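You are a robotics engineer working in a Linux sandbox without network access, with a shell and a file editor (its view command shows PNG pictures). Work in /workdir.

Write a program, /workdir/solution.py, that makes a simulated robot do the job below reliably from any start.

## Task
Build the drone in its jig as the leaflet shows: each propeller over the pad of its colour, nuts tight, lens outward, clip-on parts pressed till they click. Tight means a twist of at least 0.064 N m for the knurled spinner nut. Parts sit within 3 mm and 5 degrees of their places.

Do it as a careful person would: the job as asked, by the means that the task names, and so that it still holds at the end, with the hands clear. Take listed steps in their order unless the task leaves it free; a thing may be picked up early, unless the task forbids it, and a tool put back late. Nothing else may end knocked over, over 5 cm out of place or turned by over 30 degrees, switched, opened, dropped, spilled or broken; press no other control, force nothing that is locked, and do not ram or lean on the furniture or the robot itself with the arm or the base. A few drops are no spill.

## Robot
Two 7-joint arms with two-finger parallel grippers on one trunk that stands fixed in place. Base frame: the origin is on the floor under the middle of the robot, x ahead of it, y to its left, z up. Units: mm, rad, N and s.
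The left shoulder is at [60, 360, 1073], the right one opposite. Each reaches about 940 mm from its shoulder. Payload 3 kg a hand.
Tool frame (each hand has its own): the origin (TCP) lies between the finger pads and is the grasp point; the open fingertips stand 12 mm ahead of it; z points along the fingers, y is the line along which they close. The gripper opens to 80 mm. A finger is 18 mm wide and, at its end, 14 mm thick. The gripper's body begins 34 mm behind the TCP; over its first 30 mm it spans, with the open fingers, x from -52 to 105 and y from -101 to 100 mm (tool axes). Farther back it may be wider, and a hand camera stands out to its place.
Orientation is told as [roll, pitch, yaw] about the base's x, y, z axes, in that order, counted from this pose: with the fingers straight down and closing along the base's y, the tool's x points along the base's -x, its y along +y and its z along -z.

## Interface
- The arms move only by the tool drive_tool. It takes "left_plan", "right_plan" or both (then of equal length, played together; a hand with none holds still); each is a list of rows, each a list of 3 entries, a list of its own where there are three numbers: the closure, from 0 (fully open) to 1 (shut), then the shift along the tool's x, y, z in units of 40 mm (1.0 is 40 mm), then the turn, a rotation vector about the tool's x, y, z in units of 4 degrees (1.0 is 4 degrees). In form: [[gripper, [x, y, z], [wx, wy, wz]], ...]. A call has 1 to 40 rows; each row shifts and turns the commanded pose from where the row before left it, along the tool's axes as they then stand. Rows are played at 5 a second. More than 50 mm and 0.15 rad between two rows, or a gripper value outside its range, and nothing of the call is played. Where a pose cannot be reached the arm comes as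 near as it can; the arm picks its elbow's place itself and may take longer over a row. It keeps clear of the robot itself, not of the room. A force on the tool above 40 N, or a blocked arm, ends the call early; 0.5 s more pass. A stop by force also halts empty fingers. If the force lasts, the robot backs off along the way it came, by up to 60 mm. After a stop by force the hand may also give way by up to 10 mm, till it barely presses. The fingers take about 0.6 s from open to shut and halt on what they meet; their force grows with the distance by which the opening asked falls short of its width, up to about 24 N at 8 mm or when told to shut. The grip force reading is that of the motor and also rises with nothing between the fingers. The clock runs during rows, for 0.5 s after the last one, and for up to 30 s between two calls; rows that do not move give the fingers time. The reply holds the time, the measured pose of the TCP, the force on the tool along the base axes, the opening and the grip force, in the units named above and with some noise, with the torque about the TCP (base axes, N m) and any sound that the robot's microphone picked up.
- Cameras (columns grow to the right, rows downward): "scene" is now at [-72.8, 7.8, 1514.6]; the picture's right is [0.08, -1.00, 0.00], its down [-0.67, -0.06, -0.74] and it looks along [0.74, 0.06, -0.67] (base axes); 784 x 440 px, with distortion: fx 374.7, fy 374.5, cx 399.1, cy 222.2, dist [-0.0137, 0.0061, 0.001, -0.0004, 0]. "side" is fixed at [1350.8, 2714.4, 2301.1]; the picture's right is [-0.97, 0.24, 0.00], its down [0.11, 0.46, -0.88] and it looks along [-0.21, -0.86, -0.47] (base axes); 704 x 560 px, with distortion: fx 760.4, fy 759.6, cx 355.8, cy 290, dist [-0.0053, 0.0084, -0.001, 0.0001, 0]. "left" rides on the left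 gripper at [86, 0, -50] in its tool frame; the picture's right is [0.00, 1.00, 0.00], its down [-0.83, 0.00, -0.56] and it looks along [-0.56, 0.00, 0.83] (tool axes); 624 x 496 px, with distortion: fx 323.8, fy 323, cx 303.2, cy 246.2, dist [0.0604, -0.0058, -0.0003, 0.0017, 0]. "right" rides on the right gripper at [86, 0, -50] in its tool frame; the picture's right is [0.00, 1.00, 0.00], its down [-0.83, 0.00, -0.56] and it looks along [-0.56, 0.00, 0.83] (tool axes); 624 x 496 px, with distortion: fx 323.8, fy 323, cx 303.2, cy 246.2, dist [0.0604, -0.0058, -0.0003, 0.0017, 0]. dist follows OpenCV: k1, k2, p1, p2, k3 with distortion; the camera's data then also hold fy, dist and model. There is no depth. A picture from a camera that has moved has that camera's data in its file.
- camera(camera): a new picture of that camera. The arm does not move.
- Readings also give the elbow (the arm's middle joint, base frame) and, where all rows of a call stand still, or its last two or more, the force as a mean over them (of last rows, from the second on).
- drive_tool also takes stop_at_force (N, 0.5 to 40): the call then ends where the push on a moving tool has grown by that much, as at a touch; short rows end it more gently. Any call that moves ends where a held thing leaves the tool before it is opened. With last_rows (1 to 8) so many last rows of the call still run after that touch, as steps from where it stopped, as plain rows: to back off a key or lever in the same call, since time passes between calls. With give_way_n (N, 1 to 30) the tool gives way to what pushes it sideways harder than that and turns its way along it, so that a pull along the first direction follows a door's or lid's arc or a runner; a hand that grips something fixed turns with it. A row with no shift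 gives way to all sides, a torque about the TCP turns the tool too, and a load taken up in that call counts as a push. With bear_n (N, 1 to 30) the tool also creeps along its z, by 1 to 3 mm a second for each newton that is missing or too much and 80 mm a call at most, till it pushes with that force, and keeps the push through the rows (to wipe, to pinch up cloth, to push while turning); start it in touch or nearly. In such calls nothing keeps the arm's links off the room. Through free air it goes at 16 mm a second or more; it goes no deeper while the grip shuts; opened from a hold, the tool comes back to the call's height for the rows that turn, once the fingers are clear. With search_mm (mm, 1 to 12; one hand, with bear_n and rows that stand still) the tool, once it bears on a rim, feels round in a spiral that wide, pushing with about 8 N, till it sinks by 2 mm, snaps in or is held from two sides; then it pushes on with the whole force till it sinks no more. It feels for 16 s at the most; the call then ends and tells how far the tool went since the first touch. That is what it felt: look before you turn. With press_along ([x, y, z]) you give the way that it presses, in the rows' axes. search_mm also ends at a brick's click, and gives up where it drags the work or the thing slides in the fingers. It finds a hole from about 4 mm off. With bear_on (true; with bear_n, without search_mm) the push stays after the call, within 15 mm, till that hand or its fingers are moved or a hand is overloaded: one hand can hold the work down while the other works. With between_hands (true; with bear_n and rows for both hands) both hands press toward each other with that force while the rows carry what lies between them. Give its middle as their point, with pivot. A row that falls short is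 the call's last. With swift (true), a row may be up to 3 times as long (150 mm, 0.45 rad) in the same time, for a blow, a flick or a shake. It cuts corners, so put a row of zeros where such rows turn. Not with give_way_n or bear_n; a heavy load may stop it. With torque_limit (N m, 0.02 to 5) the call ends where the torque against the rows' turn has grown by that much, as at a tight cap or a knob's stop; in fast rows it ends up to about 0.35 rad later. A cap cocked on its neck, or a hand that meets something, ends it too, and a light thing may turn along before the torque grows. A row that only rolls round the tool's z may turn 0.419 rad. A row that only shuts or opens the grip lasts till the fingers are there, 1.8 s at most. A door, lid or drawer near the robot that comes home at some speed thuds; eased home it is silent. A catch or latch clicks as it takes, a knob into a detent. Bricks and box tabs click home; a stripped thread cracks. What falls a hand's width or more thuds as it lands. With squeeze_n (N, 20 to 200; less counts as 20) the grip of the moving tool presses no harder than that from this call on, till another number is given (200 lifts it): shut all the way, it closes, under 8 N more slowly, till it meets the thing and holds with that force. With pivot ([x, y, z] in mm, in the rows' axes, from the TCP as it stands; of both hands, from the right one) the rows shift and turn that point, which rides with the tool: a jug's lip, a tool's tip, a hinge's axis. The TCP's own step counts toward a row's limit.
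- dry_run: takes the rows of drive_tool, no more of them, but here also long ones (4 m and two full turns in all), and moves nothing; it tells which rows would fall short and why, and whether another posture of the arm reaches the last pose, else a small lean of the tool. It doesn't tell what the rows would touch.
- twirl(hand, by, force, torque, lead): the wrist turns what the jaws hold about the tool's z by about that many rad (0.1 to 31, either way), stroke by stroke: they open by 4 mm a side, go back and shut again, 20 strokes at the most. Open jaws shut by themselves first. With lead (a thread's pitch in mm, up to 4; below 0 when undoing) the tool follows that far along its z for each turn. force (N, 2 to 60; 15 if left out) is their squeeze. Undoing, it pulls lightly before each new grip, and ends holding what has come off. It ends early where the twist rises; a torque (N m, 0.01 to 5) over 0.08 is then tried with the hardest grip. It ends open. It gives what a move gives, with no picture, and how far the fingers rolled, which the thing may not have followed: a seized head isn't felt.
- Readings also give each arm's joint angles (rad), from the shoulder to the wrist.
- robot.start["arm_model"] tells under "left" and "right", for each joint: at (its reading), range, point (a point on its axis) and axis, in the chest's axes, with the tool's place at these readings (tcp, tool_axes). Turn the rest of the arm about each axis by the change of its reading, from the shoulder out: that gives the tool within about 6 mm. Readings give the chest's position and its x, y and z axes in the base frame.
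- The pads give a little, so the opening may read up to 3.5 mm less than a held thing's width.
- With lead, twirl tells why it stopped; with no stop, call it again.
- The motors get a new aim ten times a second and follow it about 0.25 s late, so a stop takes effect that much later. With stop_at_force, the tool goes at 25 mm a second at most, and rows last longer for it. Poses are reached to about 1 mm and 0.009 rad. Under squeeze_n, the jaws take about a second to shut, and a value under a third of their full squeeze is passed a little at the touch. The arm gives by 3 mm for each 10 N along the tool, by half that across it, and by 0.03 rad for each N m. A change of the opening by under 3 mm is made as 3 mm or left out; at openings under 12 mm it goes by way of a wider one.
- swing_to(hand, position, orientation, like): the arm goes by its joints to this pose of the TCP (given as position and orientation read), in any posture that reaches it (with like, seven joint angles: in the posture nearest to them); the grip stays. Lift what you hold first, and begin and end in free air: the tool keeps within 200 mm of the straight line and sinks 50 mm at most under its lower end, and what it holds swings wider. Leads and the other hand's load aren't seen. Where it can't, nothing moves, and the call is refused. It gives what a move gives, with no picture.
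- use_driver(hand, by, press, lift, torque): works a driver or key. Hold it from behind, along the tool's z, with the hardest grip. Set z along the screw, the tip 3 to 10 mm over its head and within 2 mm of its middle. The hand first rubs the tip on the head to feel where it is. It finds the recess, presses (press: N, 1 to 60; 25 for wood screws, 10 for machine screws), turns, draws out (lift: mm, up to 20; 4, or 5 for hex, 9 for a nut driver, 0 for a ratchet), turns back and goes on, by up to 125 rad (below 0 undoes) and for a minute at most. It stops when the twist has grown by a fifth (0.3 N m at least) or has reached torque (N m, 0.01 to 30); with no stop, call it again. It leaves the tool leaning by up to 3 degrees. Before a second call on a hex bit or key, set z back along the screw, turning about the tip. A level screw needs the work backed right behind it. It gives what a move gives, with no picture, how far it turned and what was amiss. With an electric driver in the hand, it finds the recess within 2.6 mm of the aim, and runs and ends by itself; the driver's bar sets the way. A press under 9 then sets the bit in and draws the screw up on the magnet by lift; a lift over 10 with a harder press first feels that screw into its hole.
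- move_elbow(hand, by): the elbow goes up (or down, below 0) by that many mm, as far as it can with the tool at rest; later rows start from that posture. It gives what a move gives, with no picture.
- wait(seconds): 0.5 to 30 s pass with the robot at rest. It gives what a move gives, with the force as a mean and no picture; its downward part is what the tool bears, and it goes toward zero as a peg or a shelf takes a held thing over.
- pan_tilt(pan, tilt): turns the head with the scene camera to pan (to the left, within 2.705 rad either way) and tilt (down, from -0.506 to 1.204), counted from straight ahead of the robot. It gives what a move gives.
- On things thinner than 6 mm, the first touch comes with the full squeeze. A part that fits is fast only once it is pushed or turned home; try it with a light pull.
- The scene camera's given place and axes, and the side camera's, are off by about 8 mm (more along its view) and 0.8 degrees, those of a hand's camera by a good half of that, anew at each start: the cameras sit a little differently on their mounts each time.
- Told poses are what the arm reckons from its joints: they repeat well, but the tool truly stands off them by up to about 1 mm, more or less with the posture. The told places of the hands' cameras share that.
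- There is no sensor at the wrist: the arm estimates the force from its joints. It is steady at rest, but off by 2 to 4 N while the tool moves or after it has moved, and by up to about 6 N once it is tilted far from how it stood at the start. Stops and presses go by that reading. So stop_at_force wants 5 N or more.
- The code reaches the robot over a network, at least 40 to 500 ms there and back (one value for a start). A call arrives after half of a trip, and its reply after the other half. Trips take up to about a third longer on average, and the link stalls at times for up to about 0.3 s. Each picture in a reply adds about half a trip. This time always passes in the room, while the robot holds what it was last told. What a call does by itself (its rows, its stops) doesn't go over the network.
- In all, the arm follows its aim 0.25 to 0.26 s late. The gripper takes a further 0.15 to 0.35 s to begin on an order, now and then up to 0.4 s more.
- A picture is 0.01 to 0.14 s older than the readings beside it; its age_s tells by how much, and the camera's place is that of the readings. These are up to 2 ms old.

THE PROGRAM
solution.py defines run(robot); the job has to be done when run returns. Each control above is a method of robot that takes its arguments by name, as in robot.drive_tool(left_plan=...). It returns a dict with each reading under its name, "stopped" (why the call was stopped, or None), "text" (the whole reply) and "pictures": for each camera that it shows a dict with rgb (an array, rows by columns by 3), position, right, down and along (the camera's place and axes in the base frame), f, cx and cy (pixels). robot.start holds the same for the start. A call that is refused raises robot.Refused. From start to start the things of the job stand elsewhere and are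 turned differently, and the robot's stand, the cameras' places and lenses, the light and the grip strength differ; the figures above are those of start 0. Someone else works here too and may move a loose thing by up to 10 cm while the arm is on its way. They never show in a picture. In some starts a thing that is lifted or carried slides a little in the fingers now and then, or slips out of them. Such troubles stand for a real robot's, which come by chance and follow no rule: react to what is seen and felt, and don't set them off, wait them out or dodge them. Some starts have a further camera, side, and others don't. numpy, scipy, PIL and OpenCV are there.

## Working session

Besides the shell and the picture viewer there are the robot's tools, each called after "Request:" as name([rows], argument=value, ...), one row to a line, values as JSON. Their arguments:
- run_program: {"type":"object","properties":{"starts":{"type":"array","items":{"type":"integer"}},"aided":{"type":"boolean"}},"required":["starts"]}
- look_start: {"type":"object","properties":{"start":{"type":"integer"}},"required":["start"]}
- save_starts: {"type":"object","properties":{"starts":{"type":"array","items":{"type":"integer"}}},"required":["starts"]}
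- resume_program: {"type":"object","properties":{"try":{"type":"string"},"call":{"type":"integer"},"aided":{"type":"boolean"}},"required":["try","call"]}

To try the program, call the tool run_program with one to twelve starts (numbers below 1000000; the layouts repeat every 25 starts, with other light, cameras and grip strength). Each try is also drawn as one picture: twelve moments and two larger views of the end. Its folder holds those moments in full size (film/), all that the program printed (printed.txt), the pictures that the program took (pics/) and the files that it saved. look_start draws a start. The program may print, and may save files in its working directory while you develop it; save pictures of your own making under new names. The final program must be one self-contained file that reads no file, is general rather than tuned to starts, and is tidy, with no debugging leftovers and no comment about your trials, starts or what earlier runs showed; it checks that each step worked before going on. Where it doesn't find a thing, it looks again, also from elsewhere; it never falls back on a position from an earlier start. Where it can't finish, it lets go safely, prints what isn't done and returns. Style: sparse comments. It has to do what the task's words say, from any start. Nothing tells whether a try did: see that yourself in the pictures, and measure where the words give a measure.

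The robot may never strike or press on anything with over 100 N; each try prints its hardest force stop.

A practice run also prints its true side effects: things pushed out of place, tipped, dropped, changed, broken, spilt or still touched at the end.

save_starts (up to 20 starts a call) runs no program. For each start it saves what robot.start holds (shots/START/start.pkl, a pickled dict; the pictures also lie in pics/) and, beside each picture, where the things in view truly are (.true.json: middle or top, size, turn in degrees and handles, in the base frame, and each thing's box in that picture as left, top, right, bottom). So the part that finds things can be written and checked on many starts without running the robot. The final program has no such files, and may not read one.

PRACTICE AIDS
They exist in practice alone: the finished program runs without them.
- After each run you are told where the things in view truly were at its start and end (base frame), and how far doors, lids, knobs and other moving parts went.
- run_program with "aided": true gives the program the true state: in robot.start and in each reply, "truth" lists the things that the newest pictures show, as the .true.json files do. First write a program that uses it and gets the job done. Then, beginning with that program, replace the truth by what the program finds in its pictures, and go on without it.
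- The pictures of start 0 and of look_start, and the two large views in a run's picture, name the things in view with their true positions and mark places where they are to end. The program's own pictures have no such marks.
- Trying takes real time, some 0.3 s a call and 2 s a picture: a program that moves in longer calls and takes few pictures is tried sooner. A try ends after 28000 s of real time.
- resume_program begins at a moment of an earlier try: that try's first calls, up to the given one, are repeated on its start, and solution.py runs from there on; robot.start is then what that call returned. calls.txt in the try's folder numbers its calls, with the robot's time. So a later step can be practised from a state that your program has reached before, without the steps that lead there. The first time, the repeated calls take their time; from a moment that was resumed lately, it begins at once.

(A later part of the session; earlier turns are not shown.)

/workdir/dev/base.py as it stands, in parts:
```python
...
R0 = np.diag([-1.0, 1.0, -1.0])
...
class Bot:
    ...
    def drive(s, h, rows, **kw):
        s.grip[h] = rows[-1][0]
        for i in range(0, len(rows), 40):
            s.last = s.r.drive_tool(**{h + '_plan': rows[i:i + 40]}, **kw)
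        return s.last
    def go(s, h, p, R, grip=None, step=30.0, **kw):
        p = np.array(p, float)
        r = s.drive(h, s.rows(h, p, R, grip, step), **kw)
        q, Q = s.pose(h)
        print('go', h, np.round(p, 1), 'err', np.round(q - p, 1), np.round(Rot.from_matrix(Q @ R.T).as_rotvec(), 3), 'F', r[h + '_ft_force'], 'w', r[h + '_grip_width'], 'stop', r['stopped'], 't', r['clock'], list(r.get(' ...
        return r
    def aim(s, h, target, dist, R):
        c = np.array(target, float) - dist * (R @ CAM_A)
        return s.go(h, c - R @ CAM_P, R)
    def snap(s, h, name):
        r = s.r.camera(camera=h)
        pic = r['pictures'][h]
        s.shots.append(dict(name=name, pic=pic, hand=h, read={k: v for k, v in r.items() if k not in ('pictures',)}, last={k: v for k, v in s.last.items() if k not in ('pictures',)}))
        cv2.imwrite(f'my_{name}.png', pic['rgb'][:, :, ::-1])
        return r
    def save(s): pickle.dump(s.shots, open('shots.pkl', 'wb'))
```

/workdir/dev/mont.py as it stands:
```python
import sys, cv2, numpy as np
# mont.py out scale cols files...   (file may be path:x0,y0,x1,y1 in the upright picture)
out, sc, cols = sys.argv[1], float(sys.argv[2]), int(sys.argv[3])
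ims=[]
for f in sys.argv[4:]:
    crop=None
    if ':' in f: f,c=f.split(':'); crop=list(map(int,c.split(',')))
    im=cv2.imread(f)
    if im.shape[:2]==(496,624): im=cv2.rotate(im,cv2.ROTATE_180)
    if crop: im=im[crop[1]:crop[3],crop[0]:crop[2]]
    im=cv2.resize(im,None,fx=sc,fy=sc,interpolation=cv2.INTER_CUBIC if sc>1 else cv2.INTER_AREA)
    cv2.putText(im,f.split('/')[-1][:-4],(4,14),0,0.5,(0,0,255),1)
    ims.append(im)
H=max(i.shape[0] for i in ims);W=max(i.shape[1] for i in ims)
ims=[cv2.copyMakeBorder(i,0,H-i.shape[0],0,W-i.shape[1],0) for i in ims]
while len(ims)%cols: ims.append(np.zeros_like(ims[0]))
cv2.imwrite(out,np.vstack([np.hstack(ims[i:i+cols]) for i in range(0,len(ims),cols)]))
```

View /workdir/v/a.png

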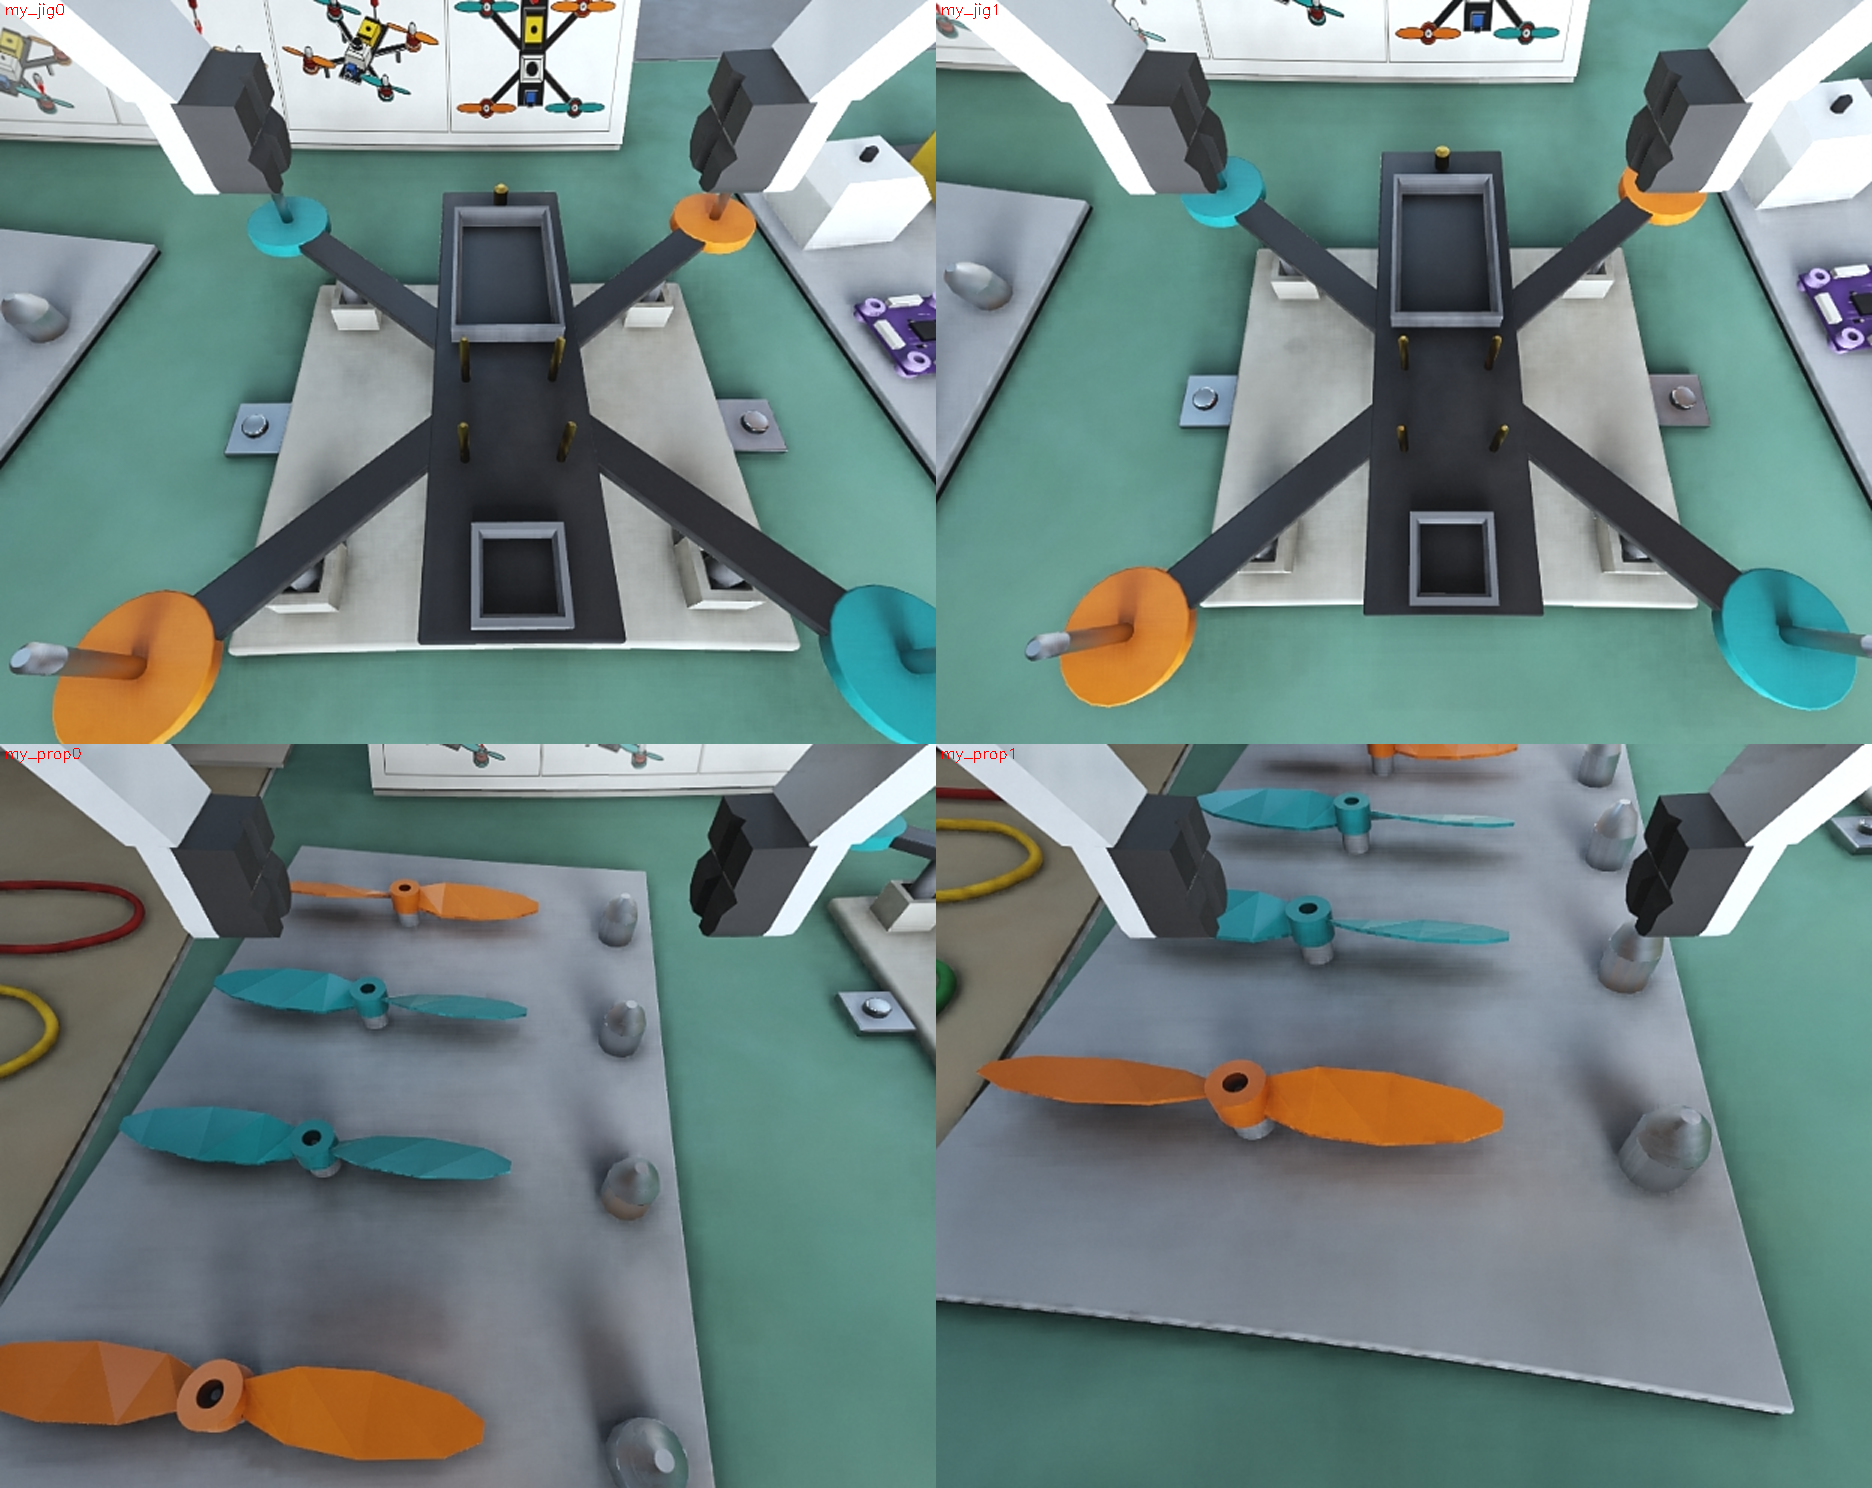

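View /workdir/v/b.png

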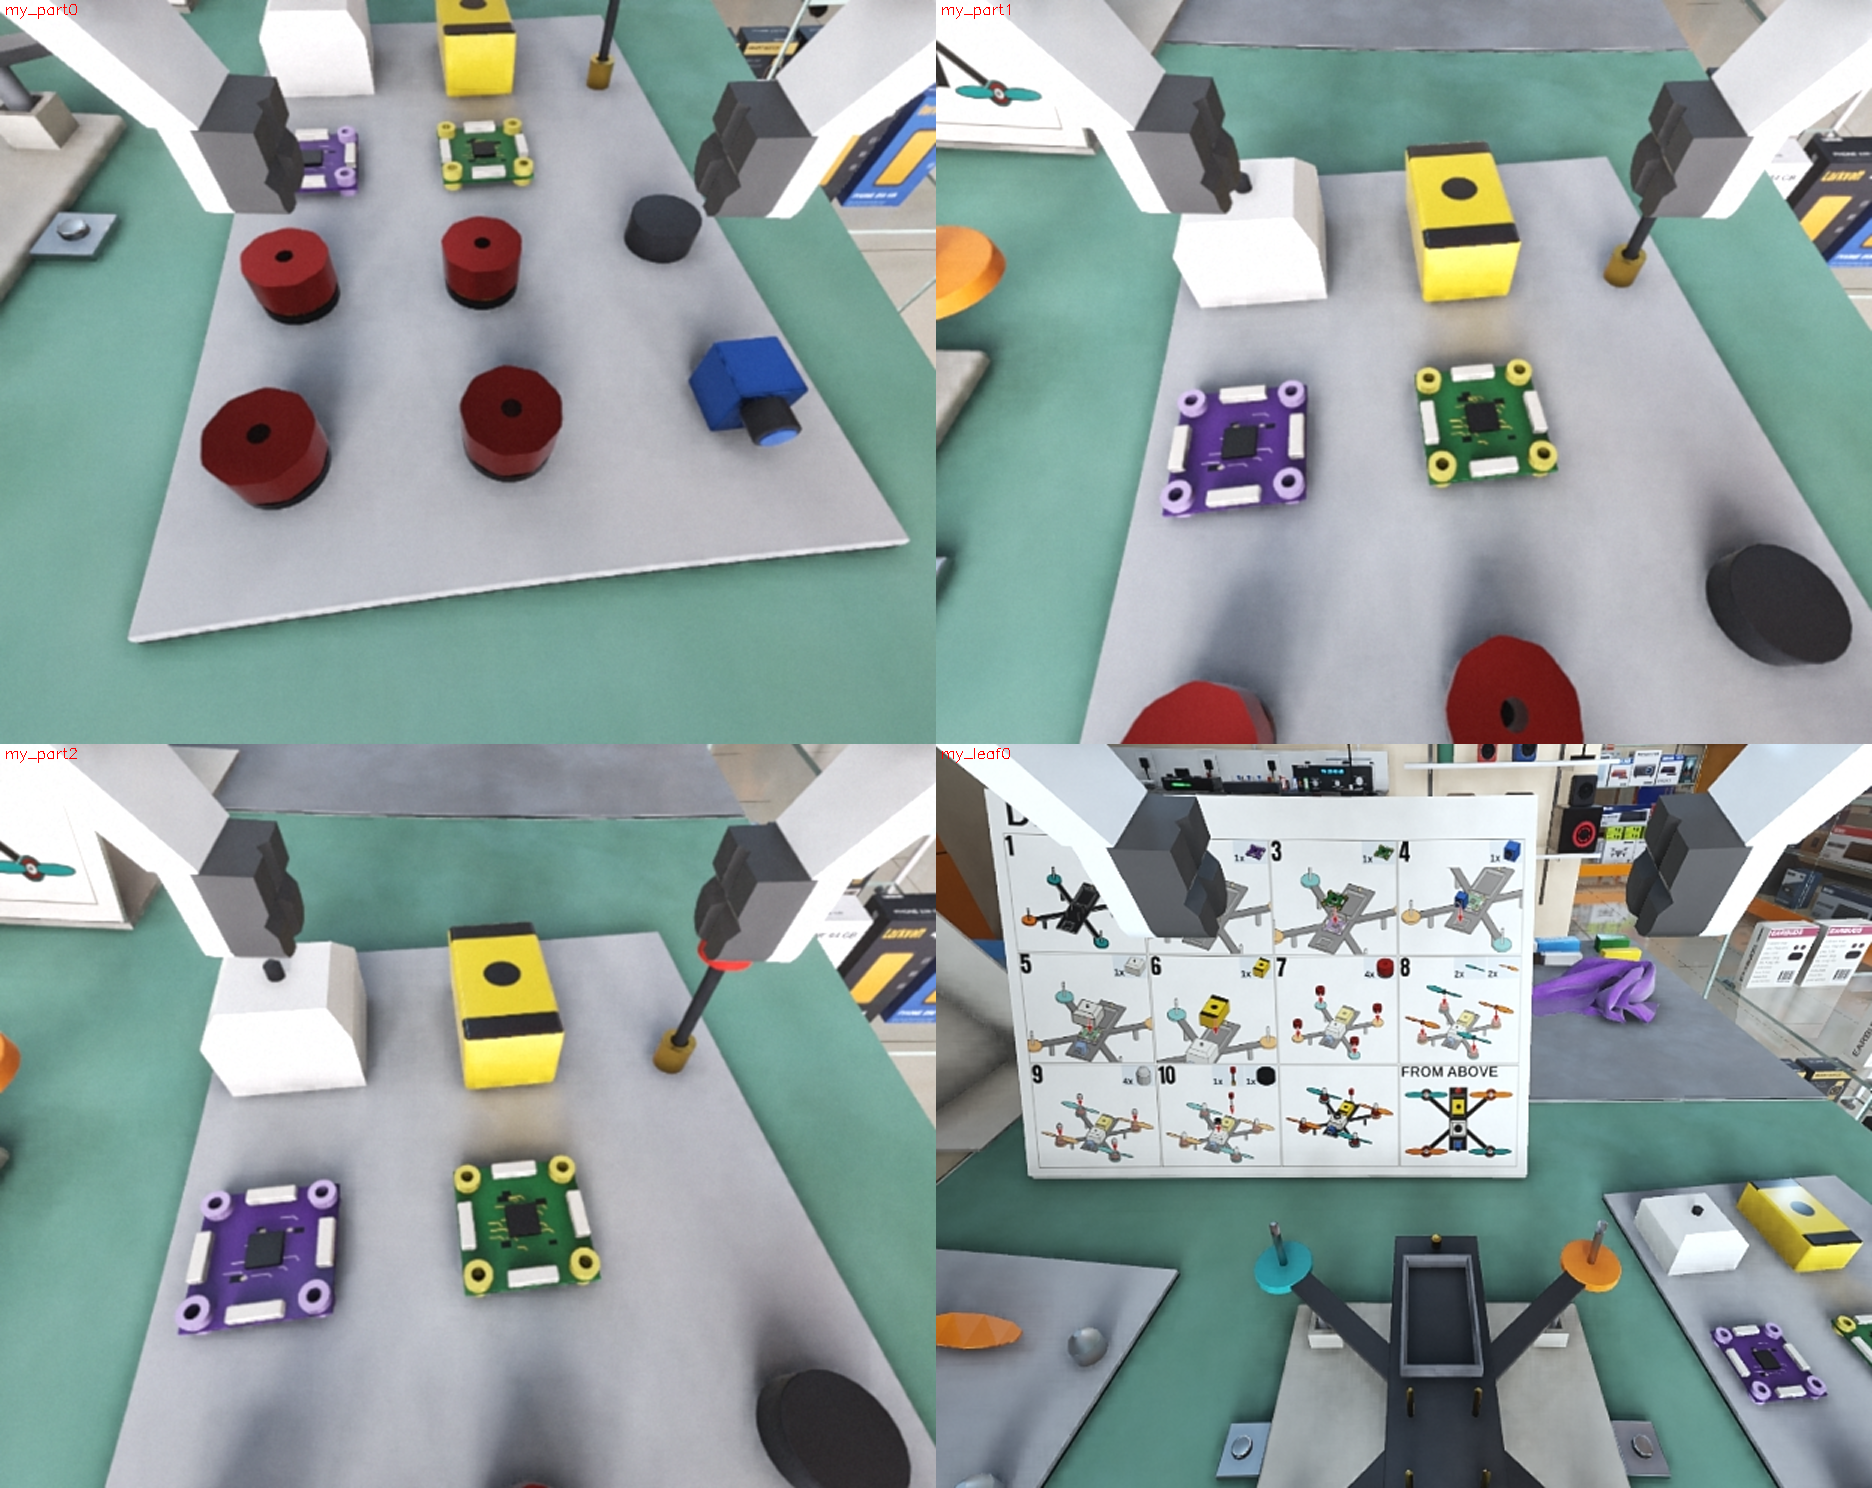

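```bash
cd /workdir; cat > dev/geo.py <<'EOF'
import numpy as np, cv2, pickle
def camR(p):
    R=np.array([p['right'],p['down'],p['along']],float).T
    u,_,vt=np.linalg.svd(R); return u@vt
def K(p): return np.array([[p['f'],0,p['cx']],[0,p['fy'],p['cy']],[0,0,1.]])
def rays(p,uv):
    n=cv2.undistortPoints(np.array(uv,float).reshape(-1,1,2),K(p),np.array(p['dist'],float)).reshape(-1,2)
    d=np.c_[n,np.ones(len(n))]@camR(p).T
    return d/np.linalg.norm(d,axis=1)[:,None]
def onz(p,uv,z):
    d=rays(p,uv); c=np.array(p['position'])
    return c+d*((z-c[2])/d[:,2])[:,None]
def proj(p,X):
    X=(np.array(X,float).reshape(-1,3)-p['position'])@camR(p)
    return cv2.projectPoints(X,np.zeros(3),np.zeros(3),K(p),np.array(p['dist'],float))[0].reshape(-1,2)
def tri(ps,uvs):
    A=np.zeros((3,3));b=np.zeros(3)
    for p,uv in zip(ps,uvs):
        d=rays(p,[uv])[0];M=np.eye(3)-np.outer(d,d);A+=M;b+=M@p['position']
    return np.linalg.solve(A,b)
def ortho(p,z,x0,x1,y0,y1,s=1.0):
    xs=np.arange(x1,x0,-1/s);ys=np.arange(y1,y0,-1/s)
    X,Y=np.meshgrid(xs,ys,indexing='ij')
    uv=proj(p,np.c_[X.ravel(),Y.ravel(),np.full(X.size,z)]).reshape(*X.shape,2).astype(np.float32)
    return cv2.remap(p['rgb'],uv[...,0],uv[...,1],cv2.INTER_LINEAR)
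EOF
cat > dev/t1.py <<'EOF'
import sys; sys.path.insert(0,'dev')
from geo import *
S={s['name']:s['pic'] for s in pickle.load(open('runs/003_start0/shots.pkl','rb'))}
def uv(x,y): return (623-x/1.5,495-y/1.5)
for n,a,b in [('FL pad',(287,218),(1283-936,1263-744)),('FR pad',(714,217),(1593-936,1262-744)),('ant',(501,187),(1436-936,1238-744))]:
    print(n,tri([S['jig0'],S['leaf0']],[uv(*a),uv(*b)]))
print(onz(S['jig1'],[uv(1128-936,632),uv(1786-936,634)],778))
ims=[]
for i in range(25):
    s=pickle.load(open(f'shots/{i}/start.pkl','rb'))
    im=ortho(s['pictures']['right'],778,580,980,-150,250,0.9)
    im2=ortho(s['pictures']['left'],778,580,980,-150,250,0.9)
    im=np.where(im2.sum(2,keepdims=True)>0,im2,im).copy()
    for sh,col in ((360,(255,0,0)),(-360,(0,0,255))):
        cv2.circle(im,(int((250-sh)*.9),int((980-60)*.9)),int(806*.9),col,1)
    cv2.putText(im,str(i),(5,20),0,.7,(255,255,0),2)
    ims.append(im)
cv2.imwrite('v/a.png',np.vstack([np.hstack(ims[j:j+5]) for j in range(0,25,5)])[:,:,::-1])
EOF
python3 dev/t1.py
```

```text
FL pad [848.23747686 150.84960447 792.94473845]
FR pad [852.63999178 -36.54827531 788.80576063]
ant [860.65297713  58.61623176 799.9316695 ]
[[685.02889845 157.0454759  778.        ]
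 [685.86122247 -42.26125647 778.        ]]
```

View /workdir/v/a.png

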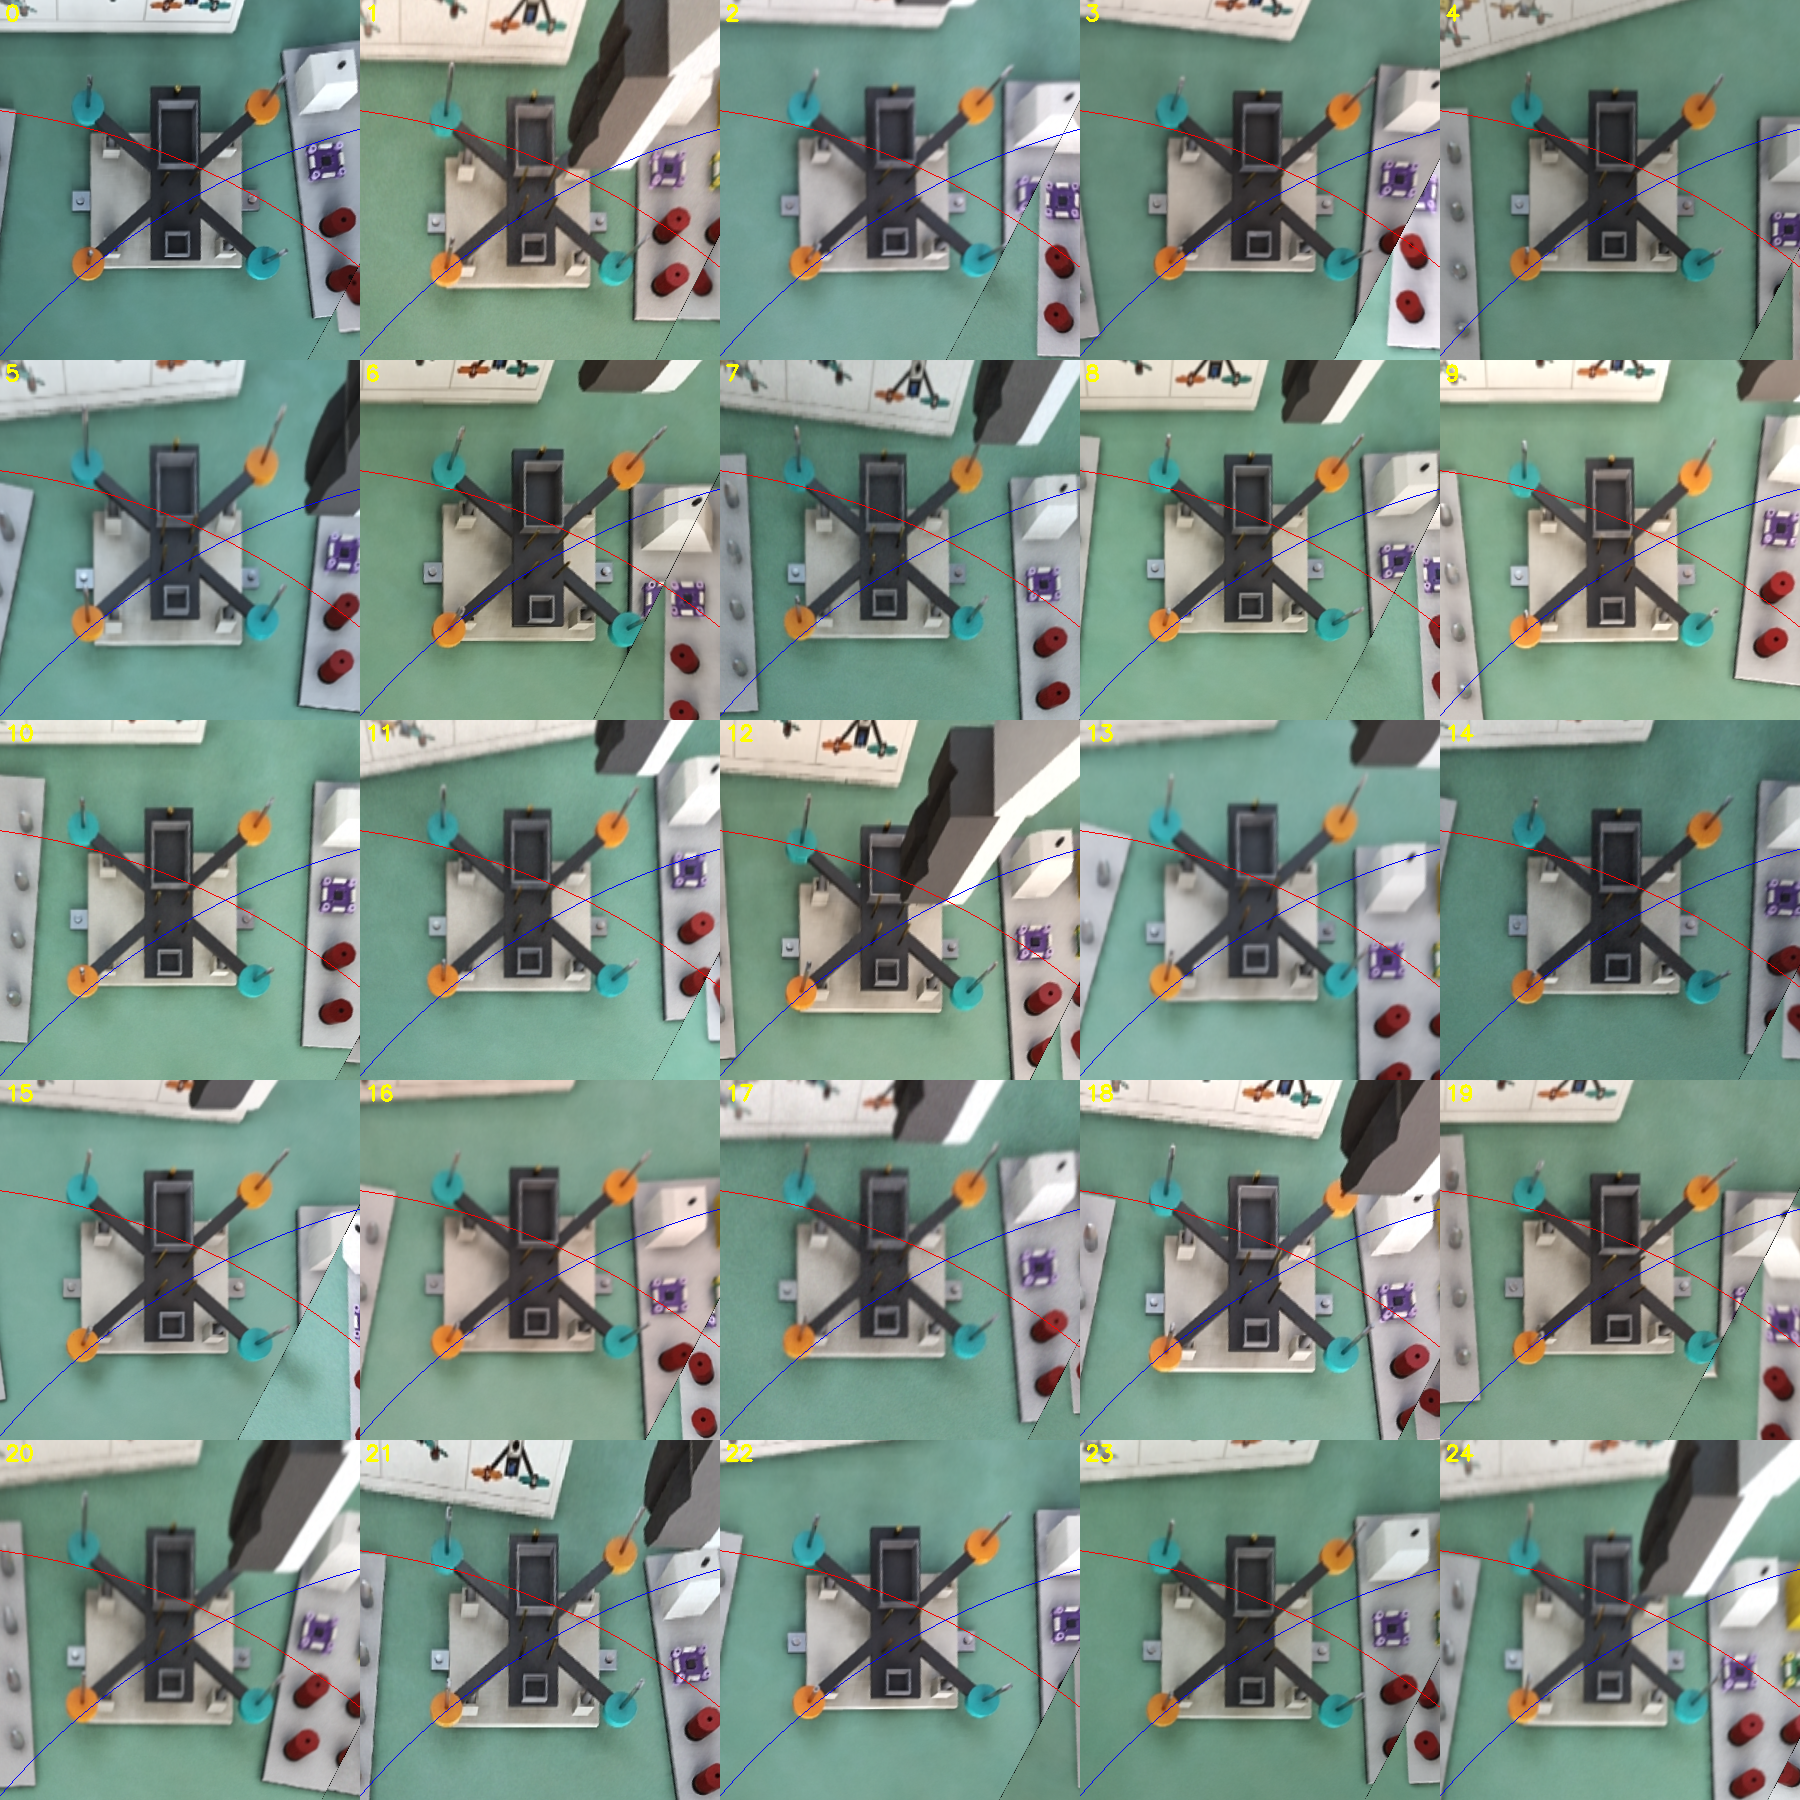

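```bash
cd /workdir
cat >> dev/base.py <<'EOF'
def Rz(a): return Rot.from_euler('z', a, degrees=True).as_matrix()
def Ry(a): return Rot.from_euler('y', a, degrees=True).as_matrix()
def lean(az, tilt, spin=0.0): return Rz(az) @ Ry(-tilt) @ Rz(spin) @ R0
def settle(b, h): b.drive(h, [[b.grip[h], [0, 0, 0], [0, 0, 0]]])
EOF
cat > dev/ex2.py <<'EOF'
def run(robot):
    b = Bot(robot)
    T = np.array([600, -80, 950.])
    b.go('right', T, lean(0, 0))
    b.aim('left', T + [0, 0, 40], 280, lean(-90, 52)); b.snap('left', 'g0')
    b.go('right', T, lean(0, 0, 90)); b.snap('left', 'g1')
    b.aim('left', T + [0, 0, 10], 150, lean(-90, 45)); b.snap('left', 'g2')
    b.go('right', T, lean(0, 0, 90), grip=0.75); settle(b, 'right'); settle(b, 'right'); b.snap('left', 'g3'); b.snap('right', 'f075')
    b.go('right', T, lean(0, 0, 90), grip=1); settle(b, 'right'); settle(b, 'right'); b.snap('right', 'f1')
    b.go('right', T, lean(0, 0, 90), grip=0); settle(b, 'right')
    b.aim('left', T + [0, 0, -20], 230, lean(-90, 45))
    b.go('right', T, lean(0, 0, 0))
    b.go('right', T, lean(90, 60, -90)); b.snap('left', 'g4')
    b.go('right', T + [0, 40, 0], lean(90, 60, -40)); b.snap('left', 'g5')
    b.go('right', T, lean(0, 0, 0))
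    b.go('right', [500, -400, 1000], lean(0, 0, 0))
    b.go('left', [600, 200, 1000], lean(0, 0))
    C = np.array([768, 58, 795.])
    n = 0
    for R, d in [(lean(0, 0), 300), (lean(0, 0, 45), 200), (lean(0, 0, 80), 200), (lean(-20, 15, 0), 200), (lean(0, 0, -45), 200), (lean(0, 0, -90), 200), (lean(-20, 10, -120), 220), (lean(-20, 20, -160), 200), (lean(-20, 35, -160), 200), (lean(-20, 45, -160), 160)]:
        b.aim('left', C, d, R); settle(b, 'left'); b.snap('left', f'L{n}'); n += 1
    b.go('left', [600, 300, 950], lean(0, 10, -170))
    n = 0
    for tg, R, d in [((700, 340, 755), lean(0, 20, -180), 260), ((640, 340, 755), lean(0, 10, -180), 170), ((700, 330, 755), lean(0, 0, -90), 200), ((630, 350, 755), lean(0, 0, -90), 140)]:
        b.aim('left', tg, d, R); settle(b, 'left'); b.snap('left', f'P{n}'); n += 1
    b.go('left', [450, 450, 1000], lean(0, 0, -90))
    b.go('right', [600, -200, 1000], lean(0, 0))
    n = 0
    M = np.array([780, -190, 760.])
    for tg, R, d in [(M, lean(0, 0), 300), (M, lean(0, 0, -60), 230), (M, lean(0, 20, 0), 260), (M, lean(0, 0, 60), 230), (M, lean(10, 10, 110), 230), (M, lean(10, 25, 170), 250), (M + [70, 0, 0], lean(10, 40, 170), 190), (M + [-80, 0, 0], lean(10, 10, 170), 190), (C, lean(30, 40, 160), 200), (C + [0, -40, 0], lean(30, 25, 160), 220)]:
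        b.aim('right', tg, d, R); settle(b, 'right'); b.snap('right', f'R{n}'); n += 1
    b.save()
EOF
cat dev/base.py dev/ex2.py > solution.py
```

```text
(no output)
```

Request:
run_program(starts=[0])

```text
start 0: the program ran to its end; ended at 117 s after 102 calls; force stops 0; side effects: none; picture: runs/004_start0/film.png
truly, at the start (base frame, mm): motor middle [672.0, -139.0, 757.0], turned -83.0 degrees; propeller middle [626.0, 395.0, 760.0], turned -98.0 degrees; motor middle [680.0, -204.0, 757.0], turned -83.0 degrees; propeller middle [696.0, 386.0, 760.0], turned -98.0 degrees; motor middle [737.0, -132.0, 757.0], turned -83.0 degrees; propeller middle [765.0, 376.0, 760.0], turned -98.0 degrees; motor middle [745.0, -196.0, 757.0], turned -83.0 degrees; propeller middle [834.0, 367.0, 760.0], turned -98.0 degrees; power board middle [811.0, -123.0, 752.0], turned -83.0 degrees; flight board middle [820.0, -197.0, 752.0], turned -83.0 degrees; knurled spinner nut middle [613.0, 294.0, 758.0], turned -98.0 degrees; knurled spinner nut middle [682.0, 285.0, 758.0], turned -98.0 degrees; knurled spinner nut middle [751.0, 275.0, 758.0], turned -98.0 degrees; knurled spinner nut middle [821.0, 266.0, 758.0], turned -98.0 degrees; nose camera middle [689.0, -273.0, 758.0], turned -83.0 degrees; canopy middle [896.0, -116.0, 767.0], turned -83.0 degrees
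truly, at the end (base frame, mm): motor middle [672.0, -139.0, 757.0], turned -83.0 degrees; propeller middle [626.0, 395.0, 760.0], turned -98.0 degrees; motor middle [680.0, -204.0, 757.0], turned -83.0 degrees; propeller middle [696.0, 386.0, 760.0], turned -98.0 degrees; motor middle [737.0, -132.0, 757.0], turned -83.0 degrees; propeller middle [765.0, 376.0, 760.0], turned -98.0 degrees; motor middle [745.0, -196.0, 757.0], turned -83.0 degrees; propeller middle [834.0, 367.0, 760.0], turned -98.0 degrees; power board middle [811.0, -123.0, 752.0], turned -83.0 degrees; flight board middle [820.0, -197.0, 752.0], turned -83.0 degrees; knurled spinner nut middle [613.0, 294.0, 758.0], turned -98.0 degrees; knurled spinner nut middle [682.0, 285.0, 758.0], turned -98.0 degrees; knurled spinner nut middle [751.0, 275.0, 758.0], turned -98.0 degrees; knurled spinner nut middle [821.0, 266.0, 758.0], turned -98.0 degrees; nose camera middle [689.0, -273.0, 758.0], turned -83.0 degrees; canopy middle [896.0, -116.0, 767.0], turned -83.0 degrees
3] err [-0.8 -0.6  0.9] [-0.002 -0.002 -0.005] F [0.4, -0.8, -1.2] w 80.0 stop None t 59.7 []
go left [755.8  72.  912. ] err [-0.3 -0.9  0.3] [ 0.002 -0.004  0.001] F [0.9, -0.7, -0.1] w 80.0 stop None t 62.4 []
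go left [727.9  82.2 903.8] err [0.4 0.9 0.1] [-0.001  0.002 -0.01 ] F [2.0, -2.1, 0.3] w 80.0 stop None t 64.5 []
go left [716.1  78.3 855.8] err [-0.5 -1.2  0.3] [-0.007 -0.004  0.003] F [1.9, -1.9, 1.6] w 80.0 stop None t 67.1 []
go left [600. 300. 950.] err [-1.3  0.  -0.4] [ 0.003 -0.001  0.002] F [0.5, -2.3, -0.9] w 80.0 stop None t 70.5 []
go left [699.9 340.  930.7] err [ 0.4 -1.2  0.8] [-0.002  0.    -0.   ] F [-0.3, -1.2, 0.1] w 80.0 stop None t 71.9 []
go left [633.6 340.  845.9] err [-0.2 -0.1 -0.7] [ 0.004 -0.001 -0.003] F [0.1, 0.2, 1.1] w 80.0 stop None t 74.2 []
go left [700.  356.3 870.5] err [ 0.1  0.8 -0.3] [-0.003  0.004  0.005] F [-1.5, -1.1, 0.3] w 80.0 stop None t 78.7 []
go left [630.  342.6 820.8] err [ 0.   0.2 -0.6] [-0.002 -0.004 -0.005] F [0.6, -0.7, 0.7] w 80.0 stop None t 80.8 []
go left [ 450.  450. 1000.] err [-1.1 -0.6 -0.5] [-0.004 -0.002  0.002] F [-0.1, -0.9, -0.6] w 80.0 stop None t 84.3 []
go right [ 600. -200. 1000.] err [ 0.2 -0.2  0.2] [ 0.    -0.004  0.   ] F [-0.5, 0.7, 0.5] w 79.4 stop None t 86.5 []
go right [ 697.5 -190.   958.2] err [-0.6 -0.5  1.4] [ 0.002 -0.002  0.002] F [0.7, 0.0, -0.4] w 79.4 stop None t 87.9 []
go right [ 758.4 -152.6  900.3] err [ 0.6 -0.1 -0.6] [ 0.005  0.006 -0.007] F [-0.4, -0.3, -0.4] w 79.4 stop None t 91.2 []
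go right [ 667.1 -190.   894.6] err [-0.5  0.   1. ] [-0.     0.     0.002] F [-0.7, 0.0, -1.5] w 79.4 stop None t 94.8 []
go right [ 758.4 -227.4  900.3] err [ 0.2 -0.2  0.5] [-0.004 -0.003  0.007] F [-0.9, -0.5, -0.3] w 79.4 stop None t 98.3 []
go right [ 777.4 -231.7  900.7] err [-0.3 -0.8  0.1] [ 0.004  0.    -0.002] F [0.6, 0.2, -0.7] w 79.4 stop None t 101.6 []
go right [ 764.2 -202.4  924.8] err [-0.3 -0.9  0.3] [-0.001  0.005  0.004] F [-1.5, 0.5, -0.3] w 79.4 stop None t 104.9 []
go right [ 798.2 -202.8  855.2] err [ 0.7 -0.7  0.2] [-0.001 -0.    -0.002] F [-2.7, 0.4, -0.2] w 79.4 stop None t 107.8 []
go right [ 702.1 -193.3  869.1] err [-0.5  0.7 -0.7] [ 0.    -0.001  0.004] F [1.3, -0.5, -0.7] w 79.4 stop None t 111.2 []
go right [724.6  22.6 899.4] err [-0.1 -0.6 -0.1] [-0.004 -0.003 -0.002] F [-3.8, 0.4, 0.8] w 79.4 stop None t 114.2 []
go right [753.8  -5.  929.6] err [ 0.1 -0.5 -0.2] [0.003 0.004 0.003] F [-3.2, -0.8, 0.0] w 79.4 stop None t 116.4 []
```

```bash
cd /workdir; d=$(ls -d runs/*|tail -1); echo $d; cut -c1-170 $d/printed.txt | head -24; python3 dev/mont.py v/a.png 1.25 3 $d/my_g[0-5].png
```

```text
runs/004_start0
go right [600. -80. 950.] err [-0.4  0.6 -0.1] [-0.002  0.002  0.   ] F [-0.9, 0.6, 0.2] w 80.0 stop None t 2.2 []
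go left [ 600.   107.  1045.7] err [0.3 0.8 0.2] [ 0.001 -0.001 -0.002] F [2.0, -2.6, -0.7] w 80.0 stop None t 5.9 []
go right [600. -80. 950.] err [-0.3  0.4 -0.2] [-0.003 -0.002 -0.002] F [0.9, -0.5, 0.0] w 80.0 stop None t 9.4 []
go left [ 600.   -28.8 1013.6] err [-0.3 -0.6 -0.5] [0.    0.    0.002] F [0.9, -1.5, -1.0] w 80.0 stop None t 11.4 []
go right [600. -80. 950.] err [ 0.  -0.1  0. ] [ 0.005 -0.    -0.002] F [0.0, 0.0, -1.8] w 20.0 stop None t 12.8 []
go right [600. -80. 950.] err [0. 0. 0.] [-0.003 -0.002 -0.002] F [0.1, -0.2, -1.4] w 0.0 stop None t 16.0 []
go right [600. -80. 950.] err [ 0.1 -0.1  0.1] [-0.003  0.005  0.005] F [0.1, 1.5, 0.2] w 79.4 stop None t 19.0 []
go left [600.   49.7 998.7] err [-0.4  0.8  0. ] [-0.002 -0.001  0.001] F [3.0, -3.9, -0.8] w 80.0 stop None t 21.0 []
go right [600. -80. 950.] err [-0.1  0.4  0.3] [ 0.002 -0.001  0.   ] F [0.3, 0.2, -0.5] w 79.4 stop None t 24.4 []
go right [600. -80. 950.] err [ 0.5 -0.8  0.1] [ 0.005 -0.005 -0.002] F [-3.9, 0.5, 3.7] w 79.4 stop None t 26.9 []
go right [600. -40. 950.] err [-0.6  0.3  0. ] [-0.005  0.002 -0.001] F [-5.2, 0.6, 2.4] w 79.4 stop None t 29.2 []
go right [600. -80. 950.] err [-0.1 -1.   0.1] [-0.004  0.     0.   ] F [0.5, -0.3, -1.1] w 79.4 stop None t 32.4 []
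go right [ 500. -400. 1000.] err [ 0.6  0.  -2.2] [0.003 0.003 0.005] F [-1.2, 0.8, 0.1] w 79.4 stop None t 35.3 []
go left [ 600.  200. 1000.] err [0.9 0.5 0. ] [0.    0.002 0.   ] F [-1.1, -2.3, 0.0] w 80.0 stop None t 38.9 []
go left [685.5  58.  993.2] err [-0.9 -0.8  0.7] [ 0.002  0.002 -0.002] F [-0.9, 0.5, -0.1] w 80.0 stop None t 40.7 []
go left [749.4  39.4 910.5] err [-0.3 -0.3 -0.7] [ 0.001  0.006 -0.003] F [-0.6, 0.0, -0.2] w 80.0 stop None t 43.8 []
go left [763.4  32.1 910.5] err [ 0.8 -0.3  0.8] [-0.004 -0.003  0.009] F [-0.9, -0.5, 0.3] w 80.0 stop None t 46.5 []
go left [716.   76.9 899.7] err [-0.3 -0.5  0.2] [ 0.002 -0.004 -0.002] F [0.3, -1.8, 0.1] w 80.0 stop None t 51.0 []
go left [749.4  76.6 910.5] err [-0.4  1.  -0.3] [-0.001  0.001  0.   ] F [-1.7, -0.9, 0.5] w 80.0 stop None t 53.5 []
go left [768.   84.3 910.5] err [0.9 0.4 0.4] [ 0.002  0.002 -0.   ] F [-0.5, -1.1, -0.1] w 80.0 stop None t 56.4 []
go left [775.   90.1 928.3] err [-0.8 -0.6  0.9] [-0.002 -0.002 -0.005] F [0.4, -0.8, -1.2] w 80.0 stop None t 59.7 []
go left [755.8  72.  912. ] err [-0.3 -0.9  0.3] [ 0.002 -0.004  0.001] F [0.9, -0.7, -0.1] w 80.0 stop None t 62.4 []
go left [727.9  82.2 903.8] err [0.4 0.9 0.1] [-0.001  0.002 -0.01 ] F [2.0, -2.1, 0.3] w 80.0 stop None t 64.5 []
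go left [716.1  78.3 855.8] err [-0.5 -1.2  0.3] [-0.007 -0.004  0.003] F [1.9, -1.9, 1.6] w 80.0 stop None t 67.1 []
```

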